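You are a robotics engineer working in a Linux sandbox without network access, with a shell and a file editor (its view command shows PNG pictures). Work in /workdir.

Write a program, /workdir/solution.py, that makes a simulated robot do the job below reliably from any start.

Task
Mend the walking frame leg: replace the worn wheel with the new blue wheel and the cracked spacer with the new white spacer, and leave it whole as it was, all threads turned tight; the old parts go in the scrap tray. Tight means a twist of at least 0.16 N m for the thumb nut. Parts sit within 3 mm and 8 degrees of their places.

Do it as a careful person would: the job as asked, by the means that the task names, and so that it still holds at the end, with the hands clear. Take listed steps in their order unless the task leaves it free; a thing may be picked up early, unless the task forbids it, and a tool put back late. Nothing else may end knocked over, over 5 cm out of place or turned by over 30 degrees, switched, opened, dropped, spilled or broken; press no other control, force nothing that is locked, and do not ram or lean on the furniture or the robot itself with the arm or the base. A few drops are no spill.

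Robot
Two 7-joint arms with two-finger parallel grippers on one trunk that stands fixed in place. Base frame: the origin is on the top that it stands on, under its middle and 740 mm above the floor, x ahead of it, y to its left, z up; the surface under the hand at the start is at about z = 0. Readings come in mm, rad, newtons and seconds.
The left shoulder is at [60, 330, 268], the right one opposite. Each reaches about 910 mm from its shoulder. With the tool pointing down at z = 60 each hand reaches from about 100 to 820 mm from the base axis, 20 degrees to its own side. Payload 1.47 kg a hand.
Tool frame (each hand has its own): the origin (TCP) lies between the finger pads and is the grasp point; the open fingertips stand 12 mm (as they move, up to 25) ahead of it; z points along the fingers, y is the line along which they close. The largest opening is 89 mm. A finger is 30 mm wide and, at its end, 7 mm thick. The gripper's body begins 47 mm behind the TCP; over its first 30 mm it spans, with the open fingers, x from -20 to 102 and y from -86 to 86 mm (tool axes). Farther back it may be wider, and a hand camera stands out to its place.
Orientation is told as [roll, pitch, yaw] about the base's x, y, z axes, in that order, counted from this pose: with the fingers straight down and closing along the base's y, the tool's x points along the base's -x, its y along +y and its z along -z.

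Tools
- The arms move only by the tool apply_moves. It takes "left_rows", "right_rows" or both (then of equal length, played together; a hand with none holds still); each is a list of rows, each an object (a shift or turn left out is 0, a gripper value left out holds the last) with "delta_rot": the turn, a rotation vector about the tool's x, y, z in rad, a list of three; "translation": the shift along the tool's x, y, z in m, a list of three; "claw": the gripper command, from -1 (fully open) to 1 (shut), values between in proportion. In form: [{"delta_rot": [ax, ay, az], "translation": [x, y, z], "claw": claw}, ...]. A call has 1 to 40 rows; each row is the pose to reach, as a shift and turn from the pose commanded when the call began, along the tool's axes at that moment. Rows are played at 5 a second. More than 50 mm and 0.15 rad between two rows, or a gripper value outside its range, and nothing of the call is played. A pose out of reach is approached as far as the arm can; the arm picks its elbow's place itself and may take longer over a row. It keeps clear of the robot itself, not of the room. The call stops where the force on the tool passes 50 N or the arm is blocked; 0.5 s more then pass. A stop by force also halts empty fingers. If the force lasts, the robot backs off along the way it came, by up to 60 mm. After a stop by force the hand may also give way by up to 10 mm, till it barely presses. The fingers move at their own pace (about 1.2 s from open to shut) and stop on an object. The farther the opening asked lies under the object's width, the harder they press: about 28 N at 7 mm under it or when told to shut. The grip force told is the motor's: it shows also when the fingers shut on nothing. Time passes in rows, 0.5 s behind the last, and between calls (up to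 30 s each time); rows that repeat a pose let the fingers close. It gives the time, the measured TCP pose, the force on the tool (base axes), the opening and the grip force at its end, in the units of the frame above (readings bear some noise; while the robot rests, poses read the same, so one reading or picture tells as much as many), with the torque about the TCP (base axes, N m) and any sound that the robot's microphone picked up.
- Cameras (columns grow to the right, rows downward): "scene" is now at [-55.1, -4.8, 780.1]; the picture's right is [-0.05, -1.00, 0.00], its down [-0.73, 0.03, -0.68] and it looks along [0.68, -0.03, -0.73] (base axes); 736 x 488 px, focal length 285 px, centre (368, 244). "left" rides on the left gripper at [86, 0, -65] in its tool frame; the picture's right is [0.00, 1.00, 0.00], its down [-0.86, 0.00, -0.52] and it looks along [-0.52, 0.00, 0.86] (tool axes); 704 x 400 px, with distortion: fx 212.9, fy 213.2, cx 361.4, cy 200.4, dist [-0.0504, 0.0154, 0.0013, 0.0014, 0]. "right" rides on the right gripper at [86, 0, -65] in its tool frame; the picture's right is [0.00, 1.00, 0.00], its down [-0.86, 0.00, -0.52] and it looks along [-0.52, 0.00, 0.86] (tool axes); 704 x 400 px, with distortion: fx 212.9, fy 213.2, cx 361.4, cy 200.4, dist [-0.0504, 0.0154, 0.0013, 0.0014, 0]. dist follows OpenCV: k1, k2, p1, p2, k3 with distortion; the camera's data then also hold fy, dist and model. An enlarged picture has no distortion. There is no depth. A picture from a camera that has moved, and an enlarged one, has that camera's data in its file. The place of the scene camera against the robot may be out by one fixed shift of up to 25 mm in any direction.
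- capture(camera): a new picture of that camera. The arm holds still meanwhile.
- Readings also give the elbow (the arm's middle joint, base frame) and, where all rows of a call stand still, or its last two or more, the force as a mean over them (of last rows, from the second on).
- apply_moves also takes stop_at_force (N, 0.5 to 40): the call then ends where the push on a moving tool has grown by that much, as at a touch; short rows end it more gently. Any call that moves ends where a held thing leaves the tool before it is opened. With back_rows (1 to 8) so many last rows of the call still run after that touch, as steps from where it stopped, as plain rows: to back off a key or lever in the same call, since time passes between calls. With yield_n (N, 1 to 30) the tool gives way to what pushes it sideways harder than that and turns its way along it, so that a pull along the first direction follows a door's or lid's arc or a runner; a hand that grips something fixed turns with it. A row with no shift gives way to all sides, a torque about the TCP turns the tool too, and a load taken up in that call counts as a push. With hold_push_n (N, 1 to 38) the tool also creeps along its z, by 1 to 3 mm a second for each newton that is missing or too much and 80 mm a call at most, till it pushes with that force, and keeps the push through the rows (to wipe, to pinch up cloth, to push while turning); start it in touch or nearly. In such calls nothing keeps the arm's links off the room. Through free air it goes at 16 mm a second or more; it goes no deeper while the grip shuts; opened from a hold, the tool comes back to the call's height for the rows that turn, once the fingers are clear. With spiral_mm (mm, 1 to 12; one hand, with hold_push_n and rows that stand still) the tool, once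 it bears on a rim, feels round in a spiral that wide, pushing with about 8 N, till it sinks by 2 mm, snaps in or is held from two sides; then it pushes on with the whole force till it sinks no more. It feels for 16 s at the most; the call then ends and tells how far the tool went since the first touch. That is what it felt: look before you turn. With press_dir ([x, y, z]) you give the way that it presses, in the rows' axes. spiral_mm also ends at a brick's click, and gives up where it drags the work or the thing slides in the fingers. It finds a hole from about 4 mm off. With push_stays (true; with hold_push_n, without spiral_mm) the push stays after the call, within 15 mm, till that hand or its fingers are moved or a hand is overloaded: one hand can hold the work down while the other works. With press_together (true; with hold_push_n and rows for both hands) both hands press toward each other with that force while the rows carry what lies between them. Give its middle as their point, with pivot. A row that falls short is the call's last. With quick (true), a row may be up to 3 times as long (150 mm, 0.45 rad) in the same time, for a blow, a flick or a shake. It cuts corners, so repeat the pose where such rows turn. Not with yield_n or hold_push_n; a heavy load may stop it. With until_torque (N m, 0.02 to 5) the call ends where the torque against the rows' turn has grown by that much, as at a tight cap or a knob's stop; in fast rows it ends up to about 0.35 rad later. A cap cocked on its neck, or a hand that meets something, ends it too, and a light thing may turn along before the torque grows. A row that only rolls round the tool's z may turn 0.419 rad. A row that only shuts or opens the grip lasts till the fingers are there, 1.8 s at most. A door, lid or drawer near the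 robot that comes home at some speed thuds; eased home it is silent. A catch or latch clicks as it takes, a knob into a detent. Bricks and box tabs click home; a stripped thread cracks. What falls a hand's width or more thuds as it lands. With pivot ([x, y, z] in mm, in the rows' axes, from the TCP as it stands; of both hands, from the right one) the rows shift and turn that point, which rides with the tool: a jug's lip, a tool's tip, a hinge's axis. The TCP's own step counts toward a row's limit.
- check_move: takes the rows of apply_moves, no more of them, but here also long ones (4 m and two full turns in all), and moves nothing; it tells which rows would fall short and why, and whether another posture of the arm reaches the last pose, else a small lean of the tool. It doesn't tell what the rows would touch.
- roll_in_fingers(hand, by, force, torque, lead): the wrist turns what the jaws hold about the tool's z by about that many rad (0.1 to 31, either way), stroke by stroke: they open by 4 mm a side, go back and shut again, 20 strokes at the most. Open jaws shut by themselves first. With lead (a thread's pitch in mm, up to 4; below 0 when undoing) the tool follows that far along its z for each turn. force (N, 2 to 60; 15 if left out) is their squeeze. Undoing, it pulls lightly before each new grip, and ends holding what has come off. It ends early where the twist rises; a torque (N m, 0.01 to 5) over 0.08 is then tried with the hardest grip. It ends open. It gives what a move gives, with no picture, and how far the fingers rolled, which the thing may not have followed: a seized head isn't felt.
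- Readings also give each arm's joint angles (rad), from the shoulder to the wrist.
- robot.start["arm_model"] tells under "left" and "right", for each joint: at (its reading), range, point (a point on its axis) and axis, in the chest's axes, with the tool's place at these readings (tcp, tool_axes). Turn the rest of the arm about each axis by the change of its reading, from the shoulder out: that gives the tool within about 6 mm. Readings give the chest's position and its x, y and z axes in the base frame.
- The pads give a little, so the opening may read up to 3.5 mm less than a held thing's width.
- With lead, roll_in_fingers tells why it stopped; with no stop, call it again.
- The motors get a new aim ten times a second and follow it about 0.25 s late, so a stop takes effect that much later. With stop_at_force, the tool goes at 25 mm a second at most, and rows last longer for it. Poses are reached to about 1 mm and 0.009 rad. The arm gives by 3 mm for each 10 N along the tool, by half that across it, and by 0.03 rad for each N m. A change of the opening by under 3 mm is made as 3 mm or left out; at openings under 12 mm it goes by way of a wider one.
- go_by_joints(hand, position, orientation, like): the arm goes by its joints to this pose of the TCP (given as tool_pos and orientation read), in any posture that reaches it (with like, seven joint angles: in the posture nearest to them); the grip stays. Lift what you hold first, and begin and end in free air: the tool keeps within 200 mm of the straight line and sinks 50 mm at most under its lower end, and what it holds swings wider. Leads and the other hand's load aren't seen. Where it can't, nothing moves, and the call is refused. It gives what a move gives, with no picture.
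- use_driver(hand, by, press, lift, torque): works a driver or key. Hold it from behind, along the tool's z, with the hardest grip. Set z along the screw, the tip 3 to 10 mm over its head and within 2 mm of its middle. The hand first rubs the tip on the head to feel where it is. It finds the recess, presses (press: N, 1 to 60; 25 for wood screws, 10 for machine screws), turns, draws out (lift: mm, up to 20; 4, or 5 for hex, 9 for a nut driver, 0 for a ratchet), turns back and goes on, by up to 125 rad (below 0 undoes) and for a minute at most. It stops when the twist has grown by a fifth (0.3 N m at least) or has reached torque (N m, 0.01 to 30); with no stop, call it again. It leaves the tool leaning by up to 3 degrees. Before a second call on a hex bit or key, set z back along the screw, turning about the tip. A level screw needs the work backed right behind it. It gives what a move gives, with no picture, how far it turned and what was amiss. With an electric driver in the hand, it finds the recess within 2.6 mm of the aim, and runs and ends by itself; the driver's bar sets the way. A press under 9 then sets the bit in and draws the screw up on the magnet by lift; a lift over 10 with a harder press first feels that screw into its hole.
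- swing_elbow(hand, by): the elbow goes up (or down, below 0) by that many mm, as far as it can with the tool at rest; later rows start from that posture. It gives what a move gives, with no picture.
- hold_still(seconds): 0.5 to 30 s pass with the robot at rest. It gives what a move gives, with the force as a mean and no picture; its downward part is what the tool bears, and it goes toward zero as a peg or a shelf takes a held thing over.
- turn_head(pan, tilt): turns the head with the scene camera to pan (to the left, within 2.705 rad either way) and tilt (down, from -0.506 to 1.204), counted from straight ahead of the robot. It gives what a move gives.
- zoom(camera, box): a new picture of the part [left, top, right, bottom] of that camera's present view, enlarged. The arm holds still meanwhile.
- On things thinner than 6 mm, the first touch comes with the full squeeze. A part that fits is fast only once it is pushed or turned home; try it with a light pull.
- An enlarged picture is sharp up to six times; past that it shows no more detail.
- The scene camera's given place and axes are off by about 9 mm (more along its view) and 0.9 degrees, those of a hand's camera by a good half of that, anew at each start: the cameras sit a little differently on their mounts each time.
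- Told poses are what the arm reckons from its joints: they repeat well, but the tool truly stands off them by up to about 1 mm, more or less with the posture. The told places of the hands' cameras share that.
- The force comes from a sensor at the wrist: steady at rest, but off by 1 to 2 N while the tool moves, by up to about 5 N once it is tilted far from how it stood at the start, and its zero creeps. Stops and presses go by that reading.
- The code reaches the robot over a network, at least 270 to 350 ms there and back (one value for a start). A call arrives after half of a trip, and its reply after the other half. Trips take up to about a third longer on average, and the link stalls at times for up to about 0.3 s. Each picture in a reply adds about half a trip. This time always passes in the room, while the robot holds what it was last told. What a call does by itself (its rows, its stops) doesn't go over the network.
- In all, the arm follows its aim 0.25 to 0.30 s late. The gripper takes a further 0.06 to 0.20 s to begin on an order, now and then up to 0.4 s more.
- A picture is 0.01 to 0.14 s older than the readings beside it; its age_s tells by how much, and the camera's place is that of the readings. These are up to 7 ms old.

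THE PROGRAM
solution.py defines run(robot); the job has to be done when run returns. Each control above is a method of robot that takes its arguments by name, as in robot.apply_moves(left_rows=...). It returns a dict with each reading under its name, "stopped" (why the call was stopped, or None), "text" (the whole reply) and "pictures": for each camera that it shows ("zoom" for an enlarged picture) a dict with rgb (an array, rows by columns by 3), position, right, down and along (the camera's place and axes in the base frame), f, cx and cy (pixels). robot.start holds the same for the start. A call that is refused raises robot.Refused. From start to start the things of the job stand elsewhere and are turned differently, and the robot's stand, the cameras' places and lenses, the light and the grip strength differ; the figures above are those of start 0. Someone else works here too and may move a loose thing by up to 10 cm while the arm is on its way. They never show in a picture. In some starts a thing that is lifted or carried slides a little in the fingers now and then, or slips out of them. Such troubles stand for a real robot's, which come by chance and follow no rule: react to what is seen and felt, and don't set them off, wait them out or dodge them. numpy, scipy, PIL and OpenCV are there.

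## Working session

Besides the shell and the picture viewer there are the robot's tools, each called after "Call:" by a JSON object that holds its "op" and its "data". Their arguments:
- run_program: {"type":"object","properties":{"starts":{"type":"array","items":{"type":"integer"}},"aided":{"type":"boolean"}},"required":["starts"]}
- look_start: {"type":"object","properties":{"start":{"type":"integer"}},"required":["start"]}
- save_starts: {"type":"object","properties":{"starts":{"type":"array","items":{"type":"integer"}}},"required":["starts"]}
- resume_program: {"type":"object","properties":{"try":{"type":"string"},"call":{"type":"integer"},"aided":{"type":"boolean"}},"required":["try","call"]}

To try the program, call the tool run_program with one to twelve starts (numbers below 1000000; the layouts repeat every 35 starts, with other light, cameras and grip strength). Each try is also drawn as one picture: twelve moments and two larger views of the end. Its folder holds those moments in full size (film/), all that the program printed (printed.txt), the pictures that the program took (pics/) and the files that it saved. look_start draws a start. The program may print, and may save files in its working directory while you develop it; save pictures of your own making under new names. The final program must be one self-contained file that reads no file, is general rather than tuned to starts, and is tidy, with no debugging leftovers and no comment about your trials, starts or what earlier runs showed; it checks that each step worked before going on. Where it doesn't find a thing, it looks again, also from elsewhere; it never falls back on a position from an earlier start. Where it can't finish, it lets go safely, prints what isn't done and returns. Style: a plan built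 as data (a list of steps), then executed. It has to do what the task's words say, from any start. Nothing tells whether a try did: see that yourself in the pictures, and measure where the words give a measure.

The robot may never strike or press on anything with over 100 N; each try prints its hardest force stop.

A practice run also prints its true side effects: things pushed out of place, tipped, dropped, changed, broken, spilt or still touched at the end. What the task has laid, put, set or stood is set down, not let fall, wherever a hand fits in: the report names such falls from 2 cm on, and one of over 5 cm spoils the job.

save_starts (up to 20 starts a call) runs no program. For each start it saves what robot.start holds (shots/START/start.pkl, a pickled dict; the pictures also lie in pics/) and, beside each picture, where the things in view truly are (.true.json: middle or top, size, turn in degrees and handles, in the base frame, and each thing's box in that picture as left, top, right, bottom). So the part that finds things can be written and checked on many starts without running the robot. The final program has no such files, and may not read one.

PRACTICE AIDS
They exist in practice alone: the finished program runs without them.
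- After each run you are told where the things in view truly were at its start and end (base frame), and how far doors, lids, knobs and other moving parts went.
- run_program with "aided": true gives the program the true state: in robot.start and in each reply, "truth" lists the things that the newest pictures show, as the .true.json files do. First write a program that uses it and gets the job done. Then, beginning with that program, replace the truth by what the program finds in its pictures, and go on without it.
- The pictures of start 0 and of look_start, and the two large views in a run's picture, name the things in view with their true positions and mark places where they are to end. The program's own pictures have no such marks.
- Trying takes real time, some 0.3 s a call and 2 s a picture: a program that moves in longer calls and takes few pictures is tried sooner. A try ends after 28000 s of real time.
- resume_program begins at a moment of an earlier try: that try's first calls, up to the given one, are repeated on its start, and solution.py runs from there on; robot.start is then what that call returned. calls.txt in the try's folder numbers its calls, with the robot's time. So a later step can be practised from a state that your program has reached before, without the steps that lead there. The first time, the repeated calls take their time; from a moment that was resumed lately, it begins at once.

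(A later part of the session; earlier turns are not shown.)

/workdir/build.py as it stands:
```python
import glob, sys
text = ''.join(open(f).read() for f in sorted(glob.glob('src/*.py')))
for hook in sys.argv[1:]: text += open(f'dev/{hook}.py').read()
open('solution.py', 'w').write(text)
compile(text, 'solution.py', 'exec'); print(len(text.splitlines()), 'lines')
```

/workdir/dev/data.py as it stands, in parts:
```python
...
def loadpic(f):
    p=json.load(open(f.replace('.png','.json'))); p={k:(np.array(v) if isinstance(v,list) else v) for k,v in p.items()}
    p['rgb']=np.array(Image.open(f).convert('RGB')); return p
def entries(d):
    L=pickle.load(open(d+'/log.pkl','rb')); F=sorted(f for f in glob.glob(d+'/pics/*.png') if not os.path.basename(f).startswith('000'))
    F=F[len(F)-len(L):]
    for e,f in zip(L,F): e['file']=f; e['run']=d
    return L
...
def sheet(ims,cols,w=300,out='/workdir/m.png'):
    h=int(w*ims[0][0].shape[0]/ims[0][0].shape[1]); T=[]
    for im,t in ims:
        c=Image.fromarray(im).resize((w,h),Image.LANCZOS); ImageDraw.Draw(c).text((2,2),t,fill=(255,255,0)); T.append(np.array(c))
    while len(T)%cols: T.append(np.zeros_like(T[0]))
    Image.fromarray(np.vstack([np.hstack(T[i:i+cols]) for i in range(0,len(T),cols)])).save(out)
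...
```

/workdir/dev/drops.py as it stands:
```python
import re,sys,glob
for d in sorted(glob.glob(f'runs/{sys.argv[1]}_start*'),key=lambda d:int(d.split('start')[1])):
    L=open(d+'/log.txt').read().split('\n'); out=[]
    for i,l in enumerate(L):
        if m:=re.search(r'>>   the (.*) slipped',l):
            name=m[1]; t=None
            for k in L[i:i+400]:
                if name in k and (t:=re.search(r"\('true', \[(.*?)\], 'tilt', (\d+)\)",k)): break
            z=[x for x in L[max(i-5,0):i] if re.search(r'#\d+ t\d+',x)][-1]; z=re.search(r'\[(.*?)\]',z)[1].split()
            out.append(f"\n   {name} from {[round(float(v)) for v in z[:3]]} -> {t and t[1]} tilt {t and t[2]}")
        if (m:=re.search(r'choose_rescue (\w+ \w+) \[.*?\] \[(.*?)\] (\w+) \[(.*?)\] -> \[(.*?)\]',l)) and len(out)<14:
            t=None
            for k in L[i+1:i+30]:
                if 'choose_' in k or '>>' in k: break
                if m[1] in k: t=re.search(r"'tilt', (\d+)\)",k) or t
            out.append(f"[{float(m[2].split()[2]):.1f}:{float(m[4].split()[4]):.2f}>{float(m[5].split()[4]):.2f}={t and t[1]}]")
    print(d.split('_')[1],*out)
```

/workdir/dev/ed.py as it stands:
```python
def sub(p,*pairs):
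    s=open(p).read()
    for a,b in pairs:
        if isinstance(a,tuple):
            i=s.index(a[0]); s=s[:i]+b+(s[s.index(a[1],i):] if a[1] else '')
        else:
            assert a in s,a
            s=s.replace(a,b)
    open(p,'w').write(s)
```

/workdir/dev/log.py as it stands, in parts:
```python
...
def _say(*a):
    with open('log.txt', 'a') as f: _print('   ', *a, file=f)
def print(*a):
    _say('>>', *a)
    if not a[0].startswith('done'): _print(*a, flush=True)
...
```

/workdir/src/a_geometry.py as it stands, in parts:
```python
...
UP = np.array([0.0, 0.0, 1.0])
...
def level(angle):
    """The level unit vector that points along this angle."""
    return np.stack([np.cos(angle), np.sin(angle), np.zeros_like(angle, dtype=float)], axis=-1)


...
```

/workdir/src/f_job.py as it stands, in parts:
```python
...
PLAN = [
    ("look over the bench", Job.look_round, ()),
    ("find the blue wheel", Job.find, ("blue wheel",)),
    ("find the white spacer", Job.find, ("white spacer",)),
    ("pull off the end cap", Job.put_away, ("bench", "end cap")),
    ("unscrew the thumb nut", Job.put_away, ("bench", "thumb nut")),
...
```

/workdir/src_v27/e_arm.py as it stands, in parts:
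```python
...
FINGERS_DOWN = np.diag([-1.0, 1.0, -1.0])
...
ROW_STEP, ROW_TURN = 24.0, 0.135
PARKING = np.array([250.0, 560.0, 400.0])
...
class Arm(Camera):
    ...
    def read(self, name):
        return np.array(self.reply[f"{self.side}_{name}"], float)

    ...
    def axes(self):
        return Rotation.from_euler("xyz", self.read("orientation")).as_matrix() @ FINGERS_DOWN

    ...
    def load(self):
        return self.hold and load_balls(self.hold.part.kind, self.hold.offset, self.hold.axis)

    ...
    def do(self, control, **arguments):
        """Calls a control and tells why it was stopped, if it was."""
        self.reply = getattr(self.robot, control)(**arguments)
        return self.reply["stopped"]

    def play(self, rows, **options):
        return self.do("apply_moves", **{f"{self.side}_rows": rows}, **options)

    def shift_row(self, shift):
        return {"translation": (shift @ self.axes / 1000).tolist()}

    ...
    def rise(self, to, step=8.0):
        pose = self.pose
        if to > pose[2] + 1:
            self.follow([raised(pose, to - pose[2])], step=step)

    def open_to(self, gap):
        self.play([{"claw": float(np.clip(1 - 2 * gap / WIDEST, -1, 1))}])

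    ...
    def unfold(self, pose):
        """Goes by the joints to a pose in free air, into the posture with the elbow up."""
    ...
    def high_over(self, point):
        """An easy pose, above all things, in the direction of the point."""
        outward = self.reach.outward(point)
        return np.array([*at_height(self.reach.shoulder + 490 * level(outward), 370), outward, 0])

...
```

```bash
cd /workdir
ls shots/6/pics shots/41/pics 2>/dev/null | head; ls runs | grep "start\(6\|9\|15\|41\|44\|50\|76\|79\|85\)$"; python3 - <<'E'
import json
from PIL import Image
import numpy as np
ims=[]
for s in (6,15,9):
    row=[]
    for c in ('scene','left','right'):
        im=Image.open(f'/workdir/shots/{s}/pics/000_{c}.png').convert('RGB'); row.append(np.array(im.resize((int(im.width*330/im.height),330))))
        for t in json.load(open(f'/workdir/shots/{s}/pics/000_{c}.true.json'))['things']:
            if c=='scene' or t['name']=='leaflet': print(s,c,{k:v for k,v in t.items() if k in('name','centre','top','yaw','tilt','size')})
    ims.append(np.hstack(row))
Image.fromarray(np.vstack(ims)).save('/workdir/m.png')
E
```

```text
shots/41/pics:
000_left.json
000_left.png
000_left.true.json
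000_right.json
000_right.png
000_right.true.json
000_scene.json
000_scene.png
000_scene.true.json
004_start6
005_start6
022_start6
022_start9
6 scene {'name': 'blue wheel', 'centre': [482.0, 254.0, 19.0], 'size': [125.0, 125.0, 38.0], 'yaw': 139.0, 'tilt': 0}
6 scene {'name': 'scrap tray', 'top': [708.0, -286.0, 4.0], 'size': [224.0, 154.0], 'yaw': 89.0}
6 scene {'name': 'leaflet', 'centre': [414.0, 13.0, 123.0], 'size': [420.0, 193.0, 265.0], 'yaw': 22.0, 'tilt': 99}
6 left {'name': 'leaflet', 'centre': [414.0, 13.0, 123.0], 'size': [420.0, 193.0, 265.0], 'yaw': 22.0, 'tilt': 99}
6 right {'name': 'leaflet', 'centre': [414.0, 13.0, 123.0], 'size': [420.0, 193.0, 265.0], 'yaw': 22.0, 'tilt': 99}
15 scene {'name': 'white spacer', 'centre': [500.0, 57.0, 8.0], 'size': [24.0, 24.0, 16.0], 'yaw': -21.0, 'tilt': 0}
15 scene {'name': 'blue wheel', 'centre': [711.0, 192.0, 19.0], 'size': [125.0, 125.0, 38.0], 'yaw': 85.0, 'tilt': 0}
15 scene {'name': 'scrap tray', 'top': [643.0, -472.0, 4.0], 'size': [224.0, 154.0], 'yaw': 126.0}
15 scene {'name': 'leaflet', 'centre': [496.0, -191.0, 101.0], 'size': [420.0, 193.0, 265.0], 'yaw': -166.0, 'tilt': 88}
15 left {'name': 'leaflet', 'centre': [496.0, -191.0, 101.0], 'size': [420.0, 193.0, 265.0], 'yaw': -166.0, 'tilt': 88}
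15 right {'name': 'leaflet', 'centre': [496.0, -191.0, 101.0], 'size': [420.0, 193.0, 265.0], 'yaw': -166.0, 'tilt': 88}
9 scene {'name': 'white spacer', 'centre': [801.0, 188.0, 8.0], 'size': [24.0, 24.0, 16.0], 'yaw': -138.0, 'tilt': 0}
9 scene {'name': 'blue wheel', 'centre': [625.0, 322.0, 19.0], 'size': [125.0, 125.0, 38.0], 'yaw': 22.0, 'tilt': 0}
9 scene {'name': 'steel collar', 'centre': [590.0, 90.0, 111.0], 'size': [24.0, 24.0, 9.0], 'yaw': 90.0, 'tilt': 0}
9 scene {'name': 'thumb nut', 'centre': [590.0, 90.0, 124.0], 'size': [32.0, 32.0, 16.0], 'yaw': 90.0, 'tilt': 0}
9 scene {'name': 'end cap', 'centre': [590.0, 90.0, 144.0], 'size': [18.0, 18.0, 18.0], 'yaw': 90.0, 'tilt': 0}
9 scene {'name': 'worn wheel', 'centre': [590.0, 90.0, 87.0], 'size': [125.0, 125.0, 38.0], 'yaw': 90.0, 'tilt': 0}
9 scene {'name': 'cracked spacer', 'centre': [590.0, 90.0, 60.0], 'size': [24.0, 24.0, 16.0], 'yaw': 90.0, 'tilt': 0}
9 scene {'name': 'scrap tray', 'top': [759.0, -141.0, 4.0], 'size': [224.0, 154.0], 'yaw': 94.0}
```

View /workdir/m.png

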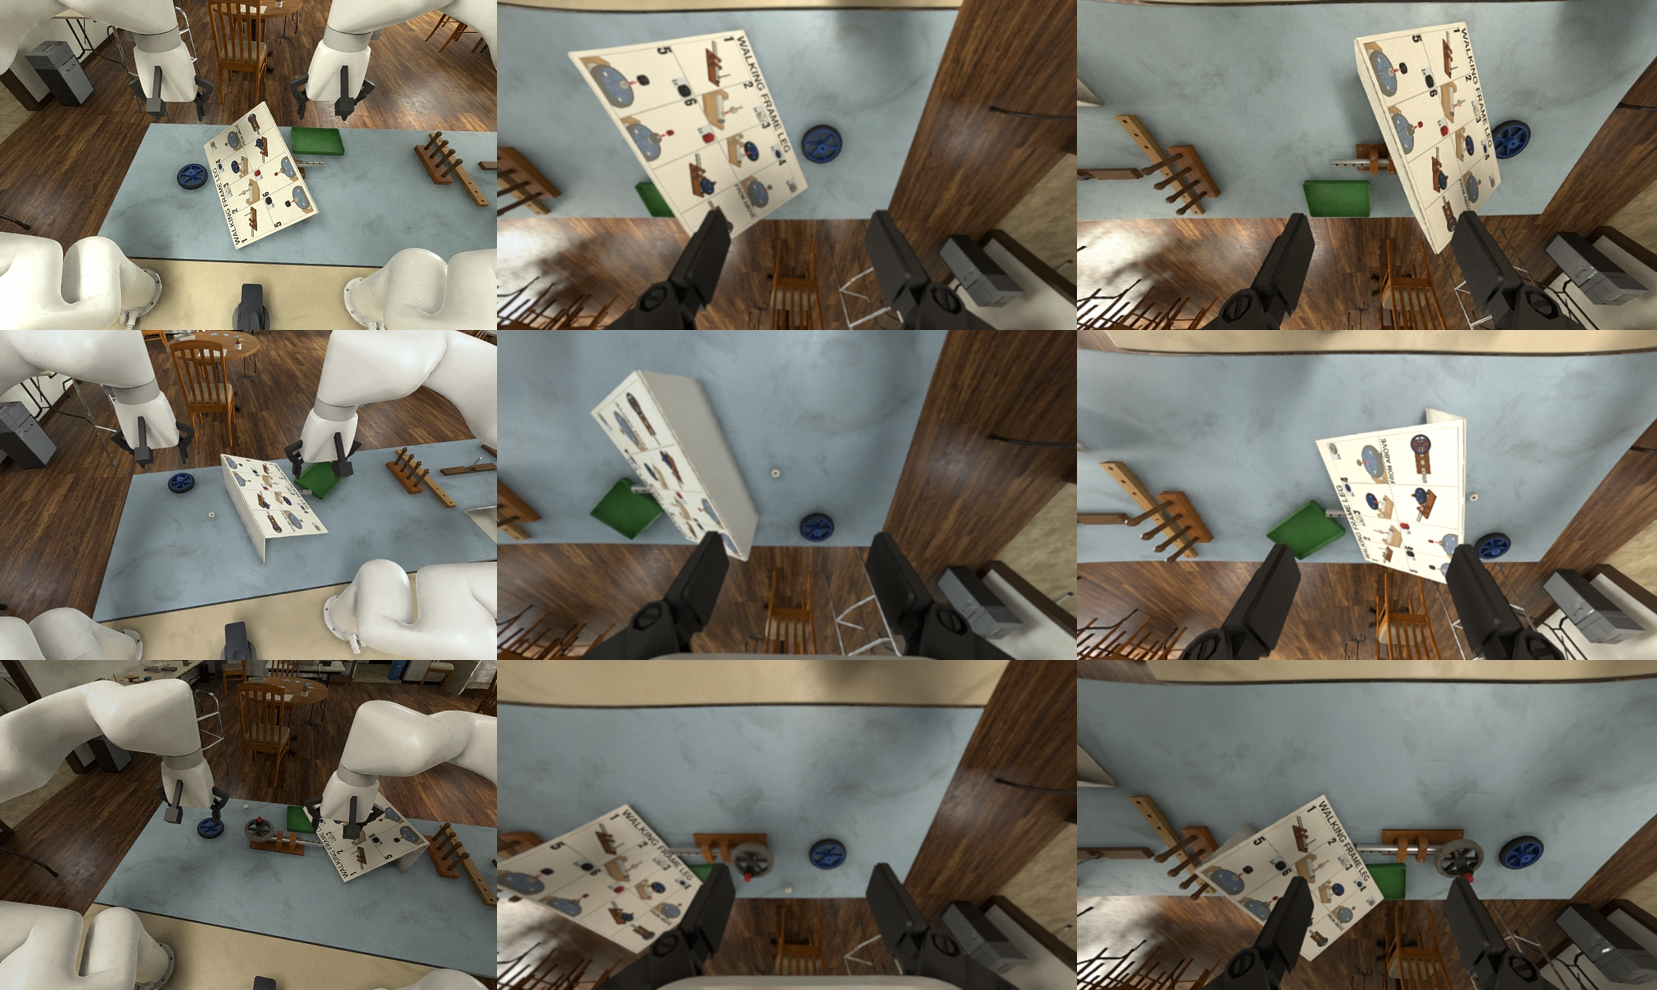

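```bash
cd /workdir && cat > dev/tent.py <<'E'


# ======== dev hook: lift the fallen leaflet by its ridge
def _glide(arm, position, axes, step=10, **opt):
    turn = Rotation.from_matrix(arm.axes.T @ axes).as_rotvec(); shift = position - arm.position
    n = int(max(np.linalg.norm(shift) / step, np.linalg.norm(turn) / 0.1, 1)) + 1
    return arm.play([{**arm.shift_row(shift * (i + 1) / n), 'delta_rot': (turn * (i + 1) / n).tolist()} for i in range(n)], **opt)
def _leaf(job):
    r = job.robot.capture(camera='scene')
    t = {t['name']: t for t in r.get('truth', [])}.get('leaflet'); _say('LEAF', t and (t['centre'], t['yaw'], t['tilt'])); return t
def _tent(job):
    t = {t['name']: t for t in job.robot.start['truth']}['leaflet']
    for arm in job.arms.values():
        arm.rise(PARKING[2] + 20, step=ROW_STEP); arm.unfold(arm.parking)
    job.robot.turn_head(pan=0.0, tilt=0.95); _leaf(job)
    yaw, tilt = np.radians(t['yaw']), np.radians(t['tilt']); u0 = level(yaw - np.pi / 2)
    h, u = UP * np.cos(tilt) - u0 * np.sin(tilt), u0 * np.cos(tilt) + UP * np.sin(tilt)
    ridge = np.array(t['centre']) + 96.5 * u - 132.5 * h; b = -0.866 * u + 0.5 * h
    arm = job.arms['left' if b[1] < 0 else 'right']
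    x = level(yaw) * np.sign(level(yaw)[0]); axes = np.stack([x, np.cross(b, x), b], axis=1)
    arm.unfold(arm.high_over(ridge)); arm.open_to(89)
    _glide(arm, ridge - 90 * b, axes, 24); job.robot.capture(camera=arm.side)
    _glide(arm, ridge + 30 * b, axes, 5, stop_at_force=3); job.robot.capture(camera=arm.side)
    arm.do('hold_still', seconds=1)
    arm.open_to(0); arm.do('hold_still', seconds=1); _leaf(job); job.robot.capture(camera=arm.side)
    home = arm.position
    for up in (10, 40, 170):
        _glide(arm, home + UP * up, axes, 5); arm.do('hold_still', seconds=1); _say('moment', arm.read('moment')); _leaf(job)
    arm.do('hold_still', seconds=10); _leaf(job); job.robot.capture(camera=arm.side)
    _glide(arm, home, axes, 5, stop_at_force=6); arm.open_to(89); _glide(arm, ridge - 90 * b, axes, 10); _leaf(job)
PLAN[:] = [('tent', _tent, ())]
TRIES = 1
E
python3 build.py log tent
```

```text
1864 lines
```

Call:
{"op": "run_program", "data": {"starts": [15,6], "aided": true}}

```text
start 15: the program ran to its end; ended at 70 s after 32 calls; force stops 0; side effects: none; picture: runs/029_start15/film.png
truly, at the start (base frame, mm): white spacer middle [500.0, 57.0, 8.0], turned -21.0 degrees; blue wheel middle [711.0, 192.0, 19.0], turned 85.0 degrees; scrap tray top [643.0, -472.0, 4.0], turned 126.0 degrees; leaflet middle [496.0, -191.0, 101.0], turned -166.0 degrees
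truly, at the end (base frame, mm): white spacer middle [500.0, 57.0, 8.0], turned -21.0 degrees; blue wheel middle [711.0, 192.0, 19.0], turned 85.0 degrees; worn wheel middle [540.0, -110.0, 87.0], turned 96.0 degrees; scrap tray top [643.0, -472.0, 4.0], turned 126.0 degrees; leaflet middle [501.0, -193.0, 101.0], turned -163.0 degrees
real s 87

start 6: the program ran to its end; ended at 63 s after 31 calls; force stops 0; side effects: none; picture: runs/029_start6/film.png
truly, at the start (base frame, mm): blue wheel middle [482.0, 254.0, 19.0], turned 139.0 degrees; scrap tray top [708.0, -286.0, 4.0], turned 89.0 degrees; leaflet middle [414.0, 13.0, 123.0], turned 22.0 degrees
truly, at the end (base frame, mm): blue wheel middle [482.0, 254.0, 19.0], turned 139.0 degrees; worn wheel middle [540.0, -10.0, 87.0], turned 85.0 degrees; scrap tray top [708.0, -286.0, 4.0], turned 89.0 degrees; leaflet middle [432.0, -10.0, 120.0], turned 18.0 degrees; scrap tray middle [708.0, -286.0, 13.0], turned 89.0 degrees
real s 85
```

```bash
cd /workdir && for s in 15 6; do tail -n +6 runs/029_start$s/log.txt | cut -c1-150 | sed 's/  */ /g; s/q237.*el [0-9]*//'; done; python3 - <<'E'
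exec(open('/workdir/dev/data.py').read())
ims=[]
for s in (15,6):
    L=entries(f'runs/029_start{s}')
    for i in (0,1,2,3,7,9): ims.append((loadpic(L[i]['file'])['rgb'][:,:],f"{s} {L[i]['n']}"))
sheet(ims,3,w=520)
E
```

```text
 #7 t16 l open_to<_tent [412.9 -10.5 370.3 -0.77 0. ] F [0. 0. 0.] Mz 0.0 gap 88.8 
 #8 t20 l _glide<_tent [451.8 -12.3 268.7 0.24 -0. ] F [-0.1 -0.4 0.1] Mz 0.01 gap 88.8 
 #10 t26 l _glide<_tent [466.6 -75.8 167.4 0.24 -0. ] F [ 0.2 -0.2 0.4] Mz -0.03 gap 88.8 
 #12 t28 l _tent<attempt [466.6 -75.4 167.4 0.24 0. ] F [ 0.1 -0.2 0.3] Mz -0.03 gap 88.8 
 #13 t30 l open_to<_tent [466.6 -75.2 168.1 0.24 -0. ] F [-0.3 -1.9 2.7] Mz -0.01 gap 60.1 
 #14 t32 l _tent<attempt [466.6 -75.1 168.1 0.24 -0. ] F [-0.4 -1.8 2.7] Mz -0.01 gap 60.1 
 LEAF ([495.0, -191.0, 101.0], -166.0, 88)
 #17 t36 l _glide<_tent [466.6 -74.2 177. 0.24 -0.01] F [-1.2 2.2 -1.4] Mz 0.1 gap 54.8 
 #18 t37 l _tent<attempt [466.6 -74.2 177. 0.24 -0.01] F [-1.3 2.1 -1.5] Mz 0.12 gap 54.8 
 moment [0.09 0.05 0.12]
 LEAF ([497.0, -191.0, 103.0], -166.0, 89)
 #20 t40 l _glide<_tent [466.8 -75.3 208.4 0.25 0.01] F [-1.9 3.2 -1.2] Mz 0.12 gap 41.2 
 #21 t42 l _tent<attempt [466.8 -75.3 208.4 0.25 0.01] F [-1.4 2.4 -1.6] Mz 0.13 gap 41.2 
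 moment [0.24 0.11 0.13]
 LEAF ([499.0, -195.0, 114.0], -165.0, 94)
 #23 t46 l _glide<_tent [466.9 -75.9 268.1 0.24 -0. ] F [-0.2 -0.2 0.4] Mz 0.02 gap 0.0  stopped in row 12 (left
 #24 t48 l _tent<attempt [467. -75.9 267.7 0.24 -0. ] F [-0.1 -0.4 0. ] Mz 0.02 gap 0.0 
 moment [ 0.02 -0.03 0.02]
 LEAF ([501.0, -191.0, 101.0], -163.0, 88)
 #26 t59 l _tent<attempt [467. -75.9 267.7 0.24 -0. ] F [-0.1 -0.4 0. ] Mz 0.02 gap 0.0 
 LEAF ([501.0, -191.0, 101.0], -163.0, 88)
 #29 t64 l _glide<_tent [467.4 -75.9 209. 0.24 -0.01] F [ 0.6 -1. 1.3] Mz 0.02 gap 0.0  stopped in row 15 (left
 #30 t66 l open_to<_tent [466.3 -76.9 212.2 0.24 -0. ] F [-2.2 -1.1 6. ] Mz 0.08 gap 88.0 
 #31 t69 l _glide<_tent [452.5 -11.6 265.8 0.25 0. ] F [ 0. -0.4 0. ] Mz 0.0 gap 88.8 
 LEAF ([501.0, -193.0, 101.0], -163.0, 88)
 >> done: tent
 >> real s 87
 #7 t15 r _glide<_tent [ 470.1 -124. 322.8 0.39 -0. ] F [ 0.1 -0.1 0.3] Mz 0.0 gap 88.8 
 #9 t21 r _glide<_tent [453.3 -84. 210.7 0.38 -0. ] F [-0.1 -0.4 0.3] Mz -0.01 gap 88.8 
 #11 t24 r _tent<attempt [453.5 -84.3 211. 0.38 -0. ] F [ 0.1 -0.5 0.3] Mz -0.01 gap 88.8 
 #12 t26 r open_to<_tent [453.3 -83.2 213.6 0.38 -0.01] F [-0.7 0.9 3.5] Mz -0.09 gap 63.2 
 #13 t28 r _tent<attempt [453.3 -83.2 213.6 0.38 -0.01] F [-0.9 1. 3.6] Mz -0.1 gap 63.2 
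 LEAF ([415.0, 12.0, 122.0], 22.0, 99)
 #16 t31 r _glide<_tent [454.1 -85. 221.1 0.38 0. ] F [ 0.2 -0.4 -0.5] Mz 0.0 gap 56.3 
 #17 t33 r _tent<attempt [454.1 -85. 221.1 0.38 0. ] F [ 0.4 -0.5 0. ] Mz 0.0 gap 56.3 
 moment [ 0. -0.03 0. ]
 LEAF ([416.0, 12.0, 122.0], 21.0, 100)
 #19 t36 r _glide<_tent [452.5 -82.3 252.8 0.38 0. ] F [ 0.5 -0.4 -1.5] Mz -0.01 gap 26.4 
 #20 t38 r _tent<attempt [452.6 -83.4 253.5 0.38 -0. ] F [ 0.6 -0.8 0. ] Mz 0.02 gap 25.3 
 moment [-0.06 -0.05 0.02]
 LEAF ([416.0, 19.0, 120.0], 21.0, 104)
 #22 t40 r _glide<_tent [452.9 -83. 279.7 0.38 0. ] F [ 0.2 -0.2 0.2] Mz 0.01 gap 0.0  stopped in row 6 (rig
 #23 t42 r _tent<attempt [452.9 -83. 279.7 0.38 0. ] F [ 0. -0.2 0.1] Mz 0.01 gap 0.0 
 moment [ 0.02 -0.01 0.01]
 LEAF ([414.0, 10.0, 122.0], 21.0, 99)
 #25 t54 r _tent<attempt [452.9 -83. 279.7 0.38 0. ] F [ 0. -0.2 0.2] Mz 0.0 gap 0.0 
 LEAF ([414.0, 10.0, 122.0], 21.0, 99)
 #28 t57 r _glide<_tent [453.3 -82.1 257.6 0.38 0. ] F [-0.3 -0.1 0.6] Mz -0.01 gap 0.0  stopped in row 7 (ri
 #29 t60 r open_to<_tent [453.4 -82.2 260.4 0.38 -0.01] F [-1.3 0.7 4.4] Mz -0.05 gap 88.3 
 #30 t62 r _glide<_tent [ 469.3 -125.4 320.1 0.38 0.01] F [ 0.2 -0.2 0.1] Mz 0.01 gap 88.3 
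 LEAF ([432.0, -10.0, 120.0], 18.0, 99)
 >> done: tent
 >> real s 85
```

View /workdir/m.png

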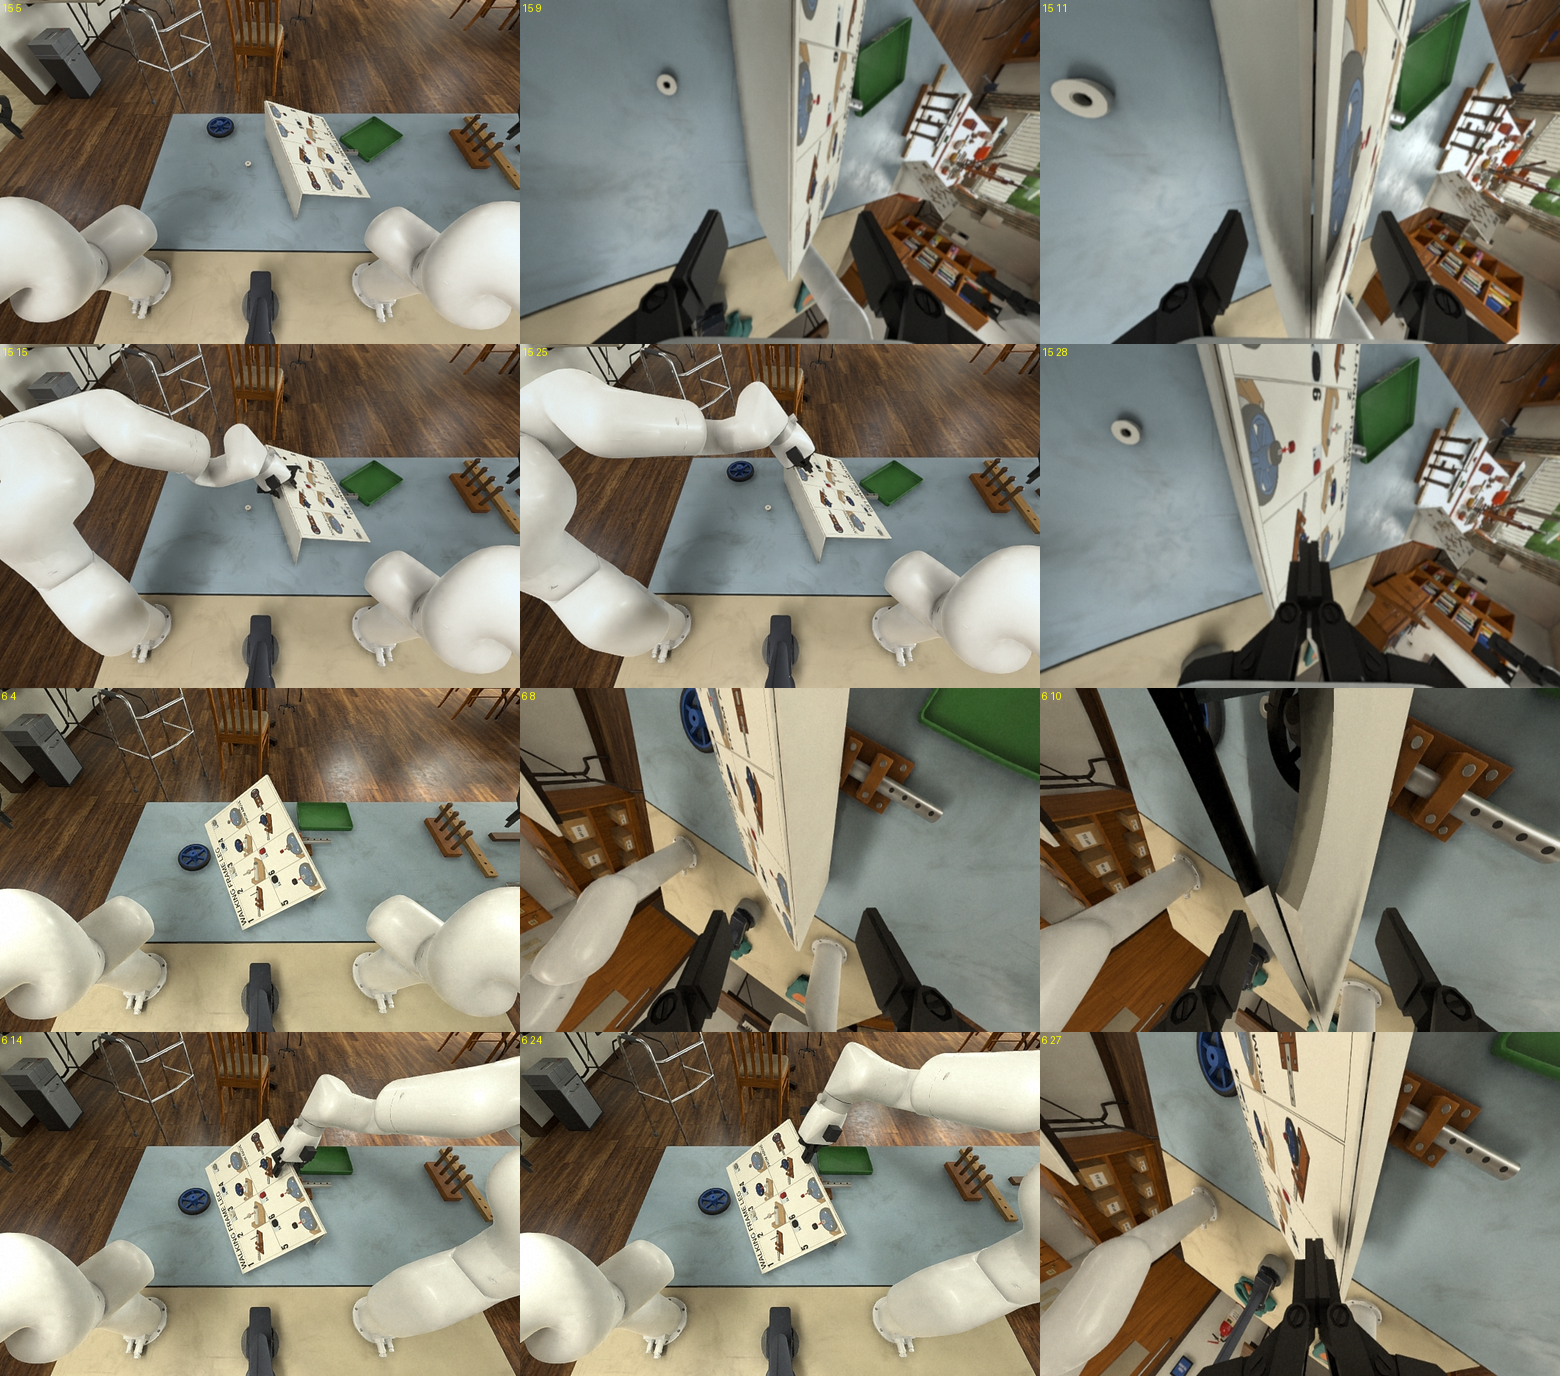

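```bash
cd /workdir && cat > t.py <<'E'
exec(open('dev/ed.py').read())
sub('dev/tent.py',(('''    ridge = np.array(t['centre'])''','PLAN[:]'),'''    ridge = np.array(t['centre']) + 96.5 * u - 132.5 * h; d = -0.5 * u + 0.866 * h
    w = level(yaw) * np.sign(level(yaw)[0]); a = 0.6
    arm = job.arms['left' if d[1] < 0 else 'right']
    z = np.cos(a) * w + np.sin(a) * d; x = np.cos(a) * d - np.sin(a) * w
    axes = np.stack([x, np.cross(z, x), z], axis=1); grip = ridge + 85 * d - 195 * w
    arm.unfold(arm.high_over(grip)); arm.open_to(50)
    euler = Rotation.from_matrix(axes @ FINGERS_DOWN).as_euler('xyz')
    arm.do('go_by_joints', hand=arm.side, position=(grip - 55 * w + UP * 180).tolist(), orientation=euler.tolist(), like=arm.read('joint angles').tolist()); _say(arm.read('joint angles')); _leaf(job)
    _glide(arm, grip - 55 * w, axes, 10, stop_at_force=4); job.robot.capture(camera=arm.side)
    _glide(arm, grip, axes, 5, stop_at_force=3); job.robot.capture(camera=arm.side); _say(arm.read('joint angles'))
    arm.do('hold_still', seconds=1)
    arm.open_to(0); arm.do('hold_still', seconds=1); _leaf(job); job.robot.capture(camera=arm.side)
    home = arm.position
    for up in (10, 40, 170):
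        _glide(arm, home + UP * up, axes, 5); arm.do('hold_still', seconds=1); _say('moment', arm.read('moment')); _leaf(job)
    arm.do('hold_still', seconds=10); _leaf(job); job.robot.capture(camera=arm.side)
    _glide(arm, home, axes, 5, stop_at_force=6); arm.open_to(50); _glide(arm, grip - 55 * w, axes, 10); _leaf(job)
'''))
E
python3 t.py; python3 build.py log tent
```

```text
1868 lines
```

Call:
{"op": "run_program", "data": {"starts": [15], "aided": true}}

```text
start 15: the program ran to its end; ended at 16 s after 8 calls; force stops 0; side effects: none; picture: runs/030_start15/film.png
truly, at the start (base frame, mm): white spacer middle [500.0, 57.0, 8.0], turned -21.0 degrees; blue wheel middle [711.0, 192.0, 19.0], turned 85.0 degrees; scrap tray top [643.0, -472.0, 4.0], turned 126.0 degrees; leaflet middle [496.0, -191.0, 101.0], turned -166.0 degrees
truly, at the end (base frame, mm): white spacer middle [500.0, 57.0, 8.0], turned -21.0 degrees; blue wheel middle [711.0, 192.0, 19.0], turned 85.0 degrees; scrap tray top [643.0, -472.0, 4.0], turned 126.0 degrees; leaflet middle [496.0, -191.0, 101.0], turned -166.0 degrees
  it found no way there; nothing moved
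not done: tent
real s 16
```

```bash
cd /workdir && cat > dev/tl.sh <<'E'
# usage: tl.sh RUN START first-line picture-indices
tail -n +$3 runs/$1_start$2/log.txt | cut -c1-230 | sed 's/  */ /g; s/q237.*el [0-9]*//; s/<_tent//; s/<attempt//'
python3 - <<F
exec(open('/workdir/dev/data.py').read())
L=entries('runs/$1_start$2'); sheet([(loadpic(L[i]['file'])['rgb'],str(L[i]['n'])) for i in ($4) if i<len(L)],3,w=480)
F
E
bash dev/tl.sh 030 15 6 1,2,4,8,9,10
```

```text
 #7 t16 l open_to [ 263.7 -116. 369.8 -1.14 -0. ] F [-0.2 0.1 -0.1] Mz 0.01 gap 50.0 
 >> it found no way there; nothing moved
 >> not done: tent
 >> real s 16Traceback (most recent call last):
  File "<stdin>", line 2, in <module>
  File "<string>", line 15, in sheet
IndexError: list index out of range
```

View /workdir/m.png

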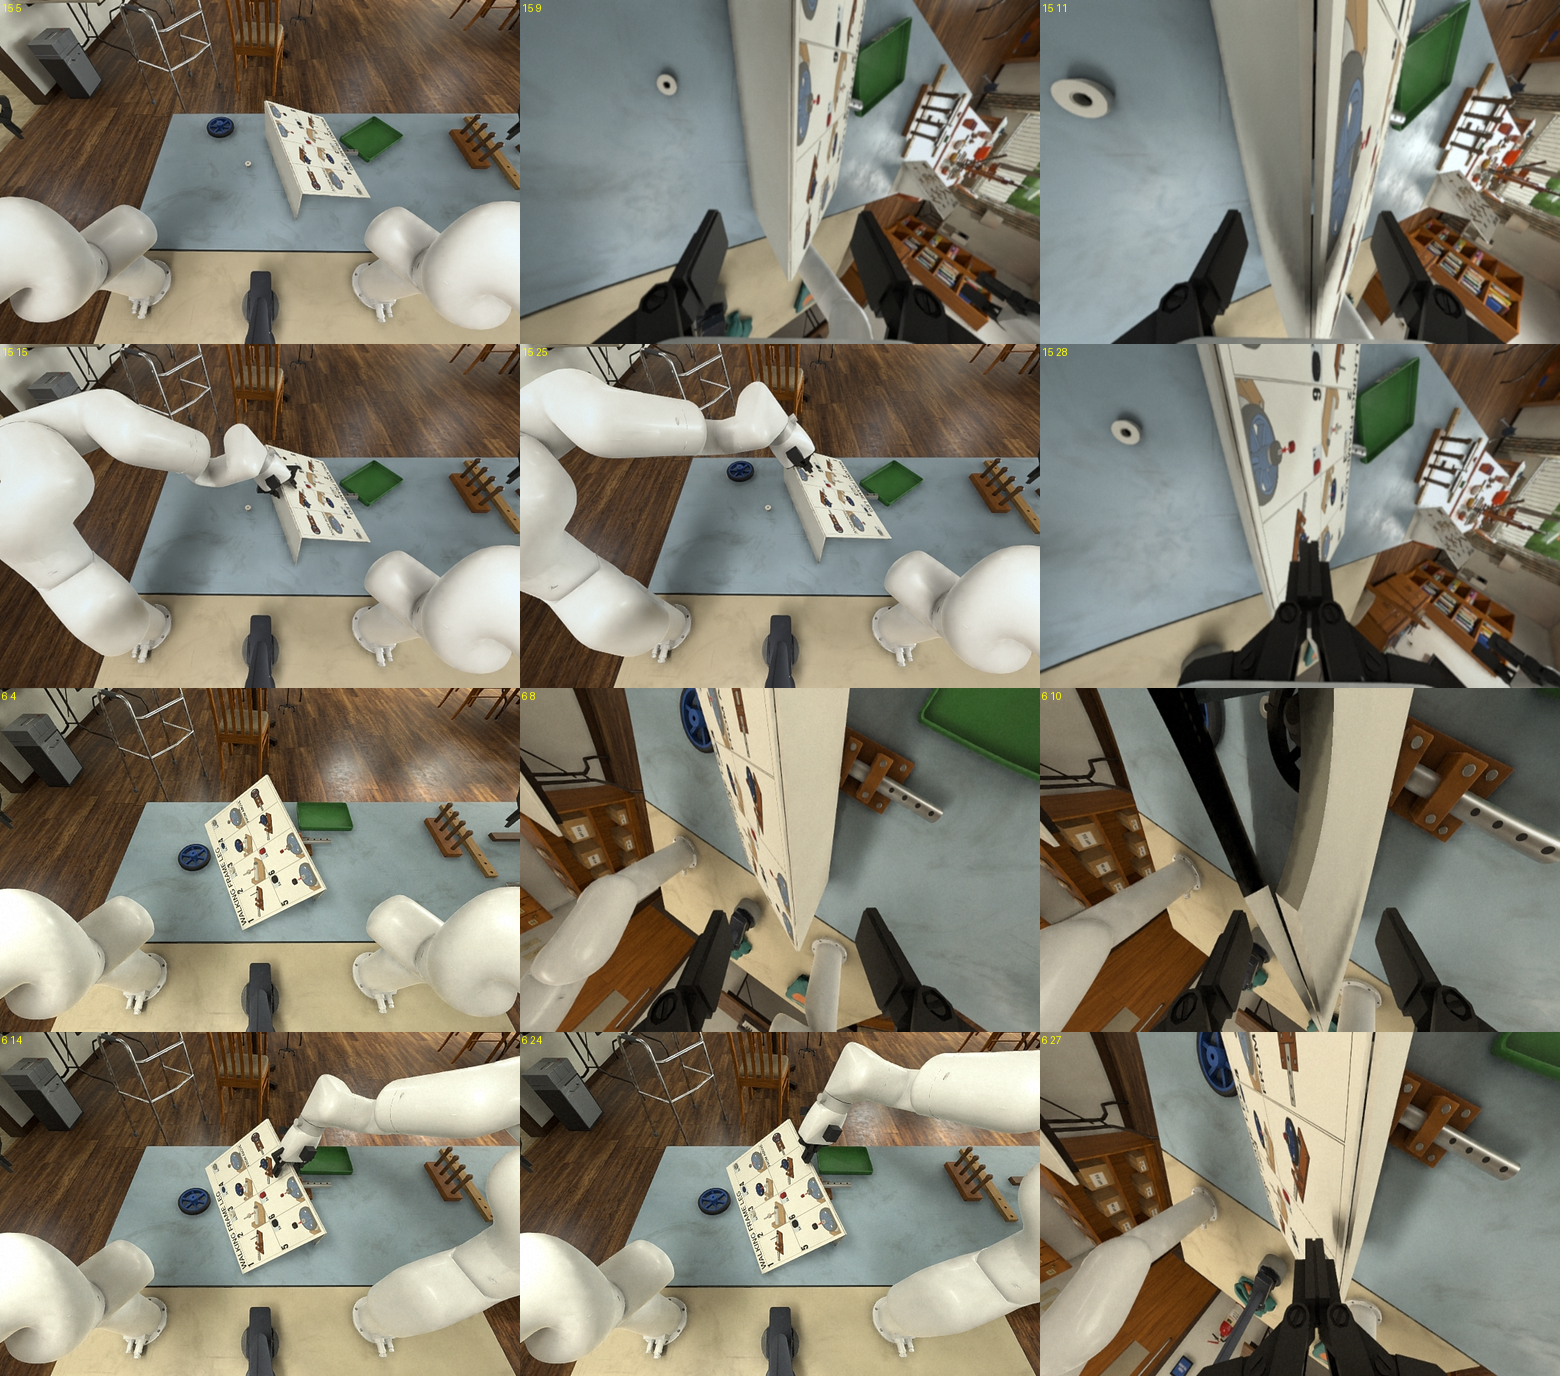

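```bash
cd /workdir && ls && wc -l src/*.py && cat dev/drop.py && cat build.py
```

```text
build.py
dev
m.png
m2.png
m3.png
mont.py
pics
r1.txt
r2.txt
runs
shots
solution.py
src
src_v25
src_v27
start0
t.py
t2.py
tab.py
  446 src/a_geometry.py
  201 src/b_choice.py
   84 src/c_picture.py
  240 src/d1_vision.py
   99 src/d2_scene.py
  185 src/e_arm.py
  512 src/f_job.py
 1767 total


# ======== dev hook: let parts fall on the way, and leave the recovery to the program
_go = Job.go
def _dropping_go(self, arm, goal, opening=None):
    if 'rng' not in STATE and arm.hold:
        rng = STATE['rng'] = np.random.default_rng(int(abs(self.world.axle[0] * 977 + self.world.axle[1] * 131)))
        STATE['drops'] = {n: (int(rng.integers(2 if n in ('end cap', 'thumb nut', 'steel collar') else 1)) if rng.random() < (0.2 if 'wheel' in n else 0.75) else -1) for n in KINDS}
        _say('DROPS', STATE['drops'])
    if arm.hold and arm.hold.part.place == 'hand':
        name, rng = arm.hold.part.name, STATE['rng']
        STATE['drops'][name] -= 1
        if STATE['drops'][name] == -1:
            poses = between(arm.reach.route(arm.pose, goal, self.world.solids(), arm.gap, arm.load), 10, 0.1)
            pose = poses[int(len(poses) * rng.uniform(0.25, 0.9))]
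            tilted = pose + [0, 0, 20, 0, rng.choice([-0.45, 0.6])]
            tilted[4] = np.clip(tilted[4], -0.45, 0.7)
            if 'wheel' not in name and np.min(arm.reach.margins(tilted[None], self.world.solids(), 50, arm.load)) > 5: pose = tilted
            _go(self, arm, pose)
            _say('DROPPING', name, pose)
            arm.open_to(arm.gap + 14); arm.play([{}] * 2); arm.open_to(0)
    return _go(self, arm, goal, opening)
Job.go = _dropping_go
import glob, sys
text = ''.join(open(f).read() for f in sorted(glob.glob('src/*.py')))
for hook in sys.argv[1:]: text += open(f'dev/{hook}.py').read()
open('solution.py', 'w').write(text)
compile(text, 'solution.py', 'exec'); print(len(text.splitlines()), 'lines')
```

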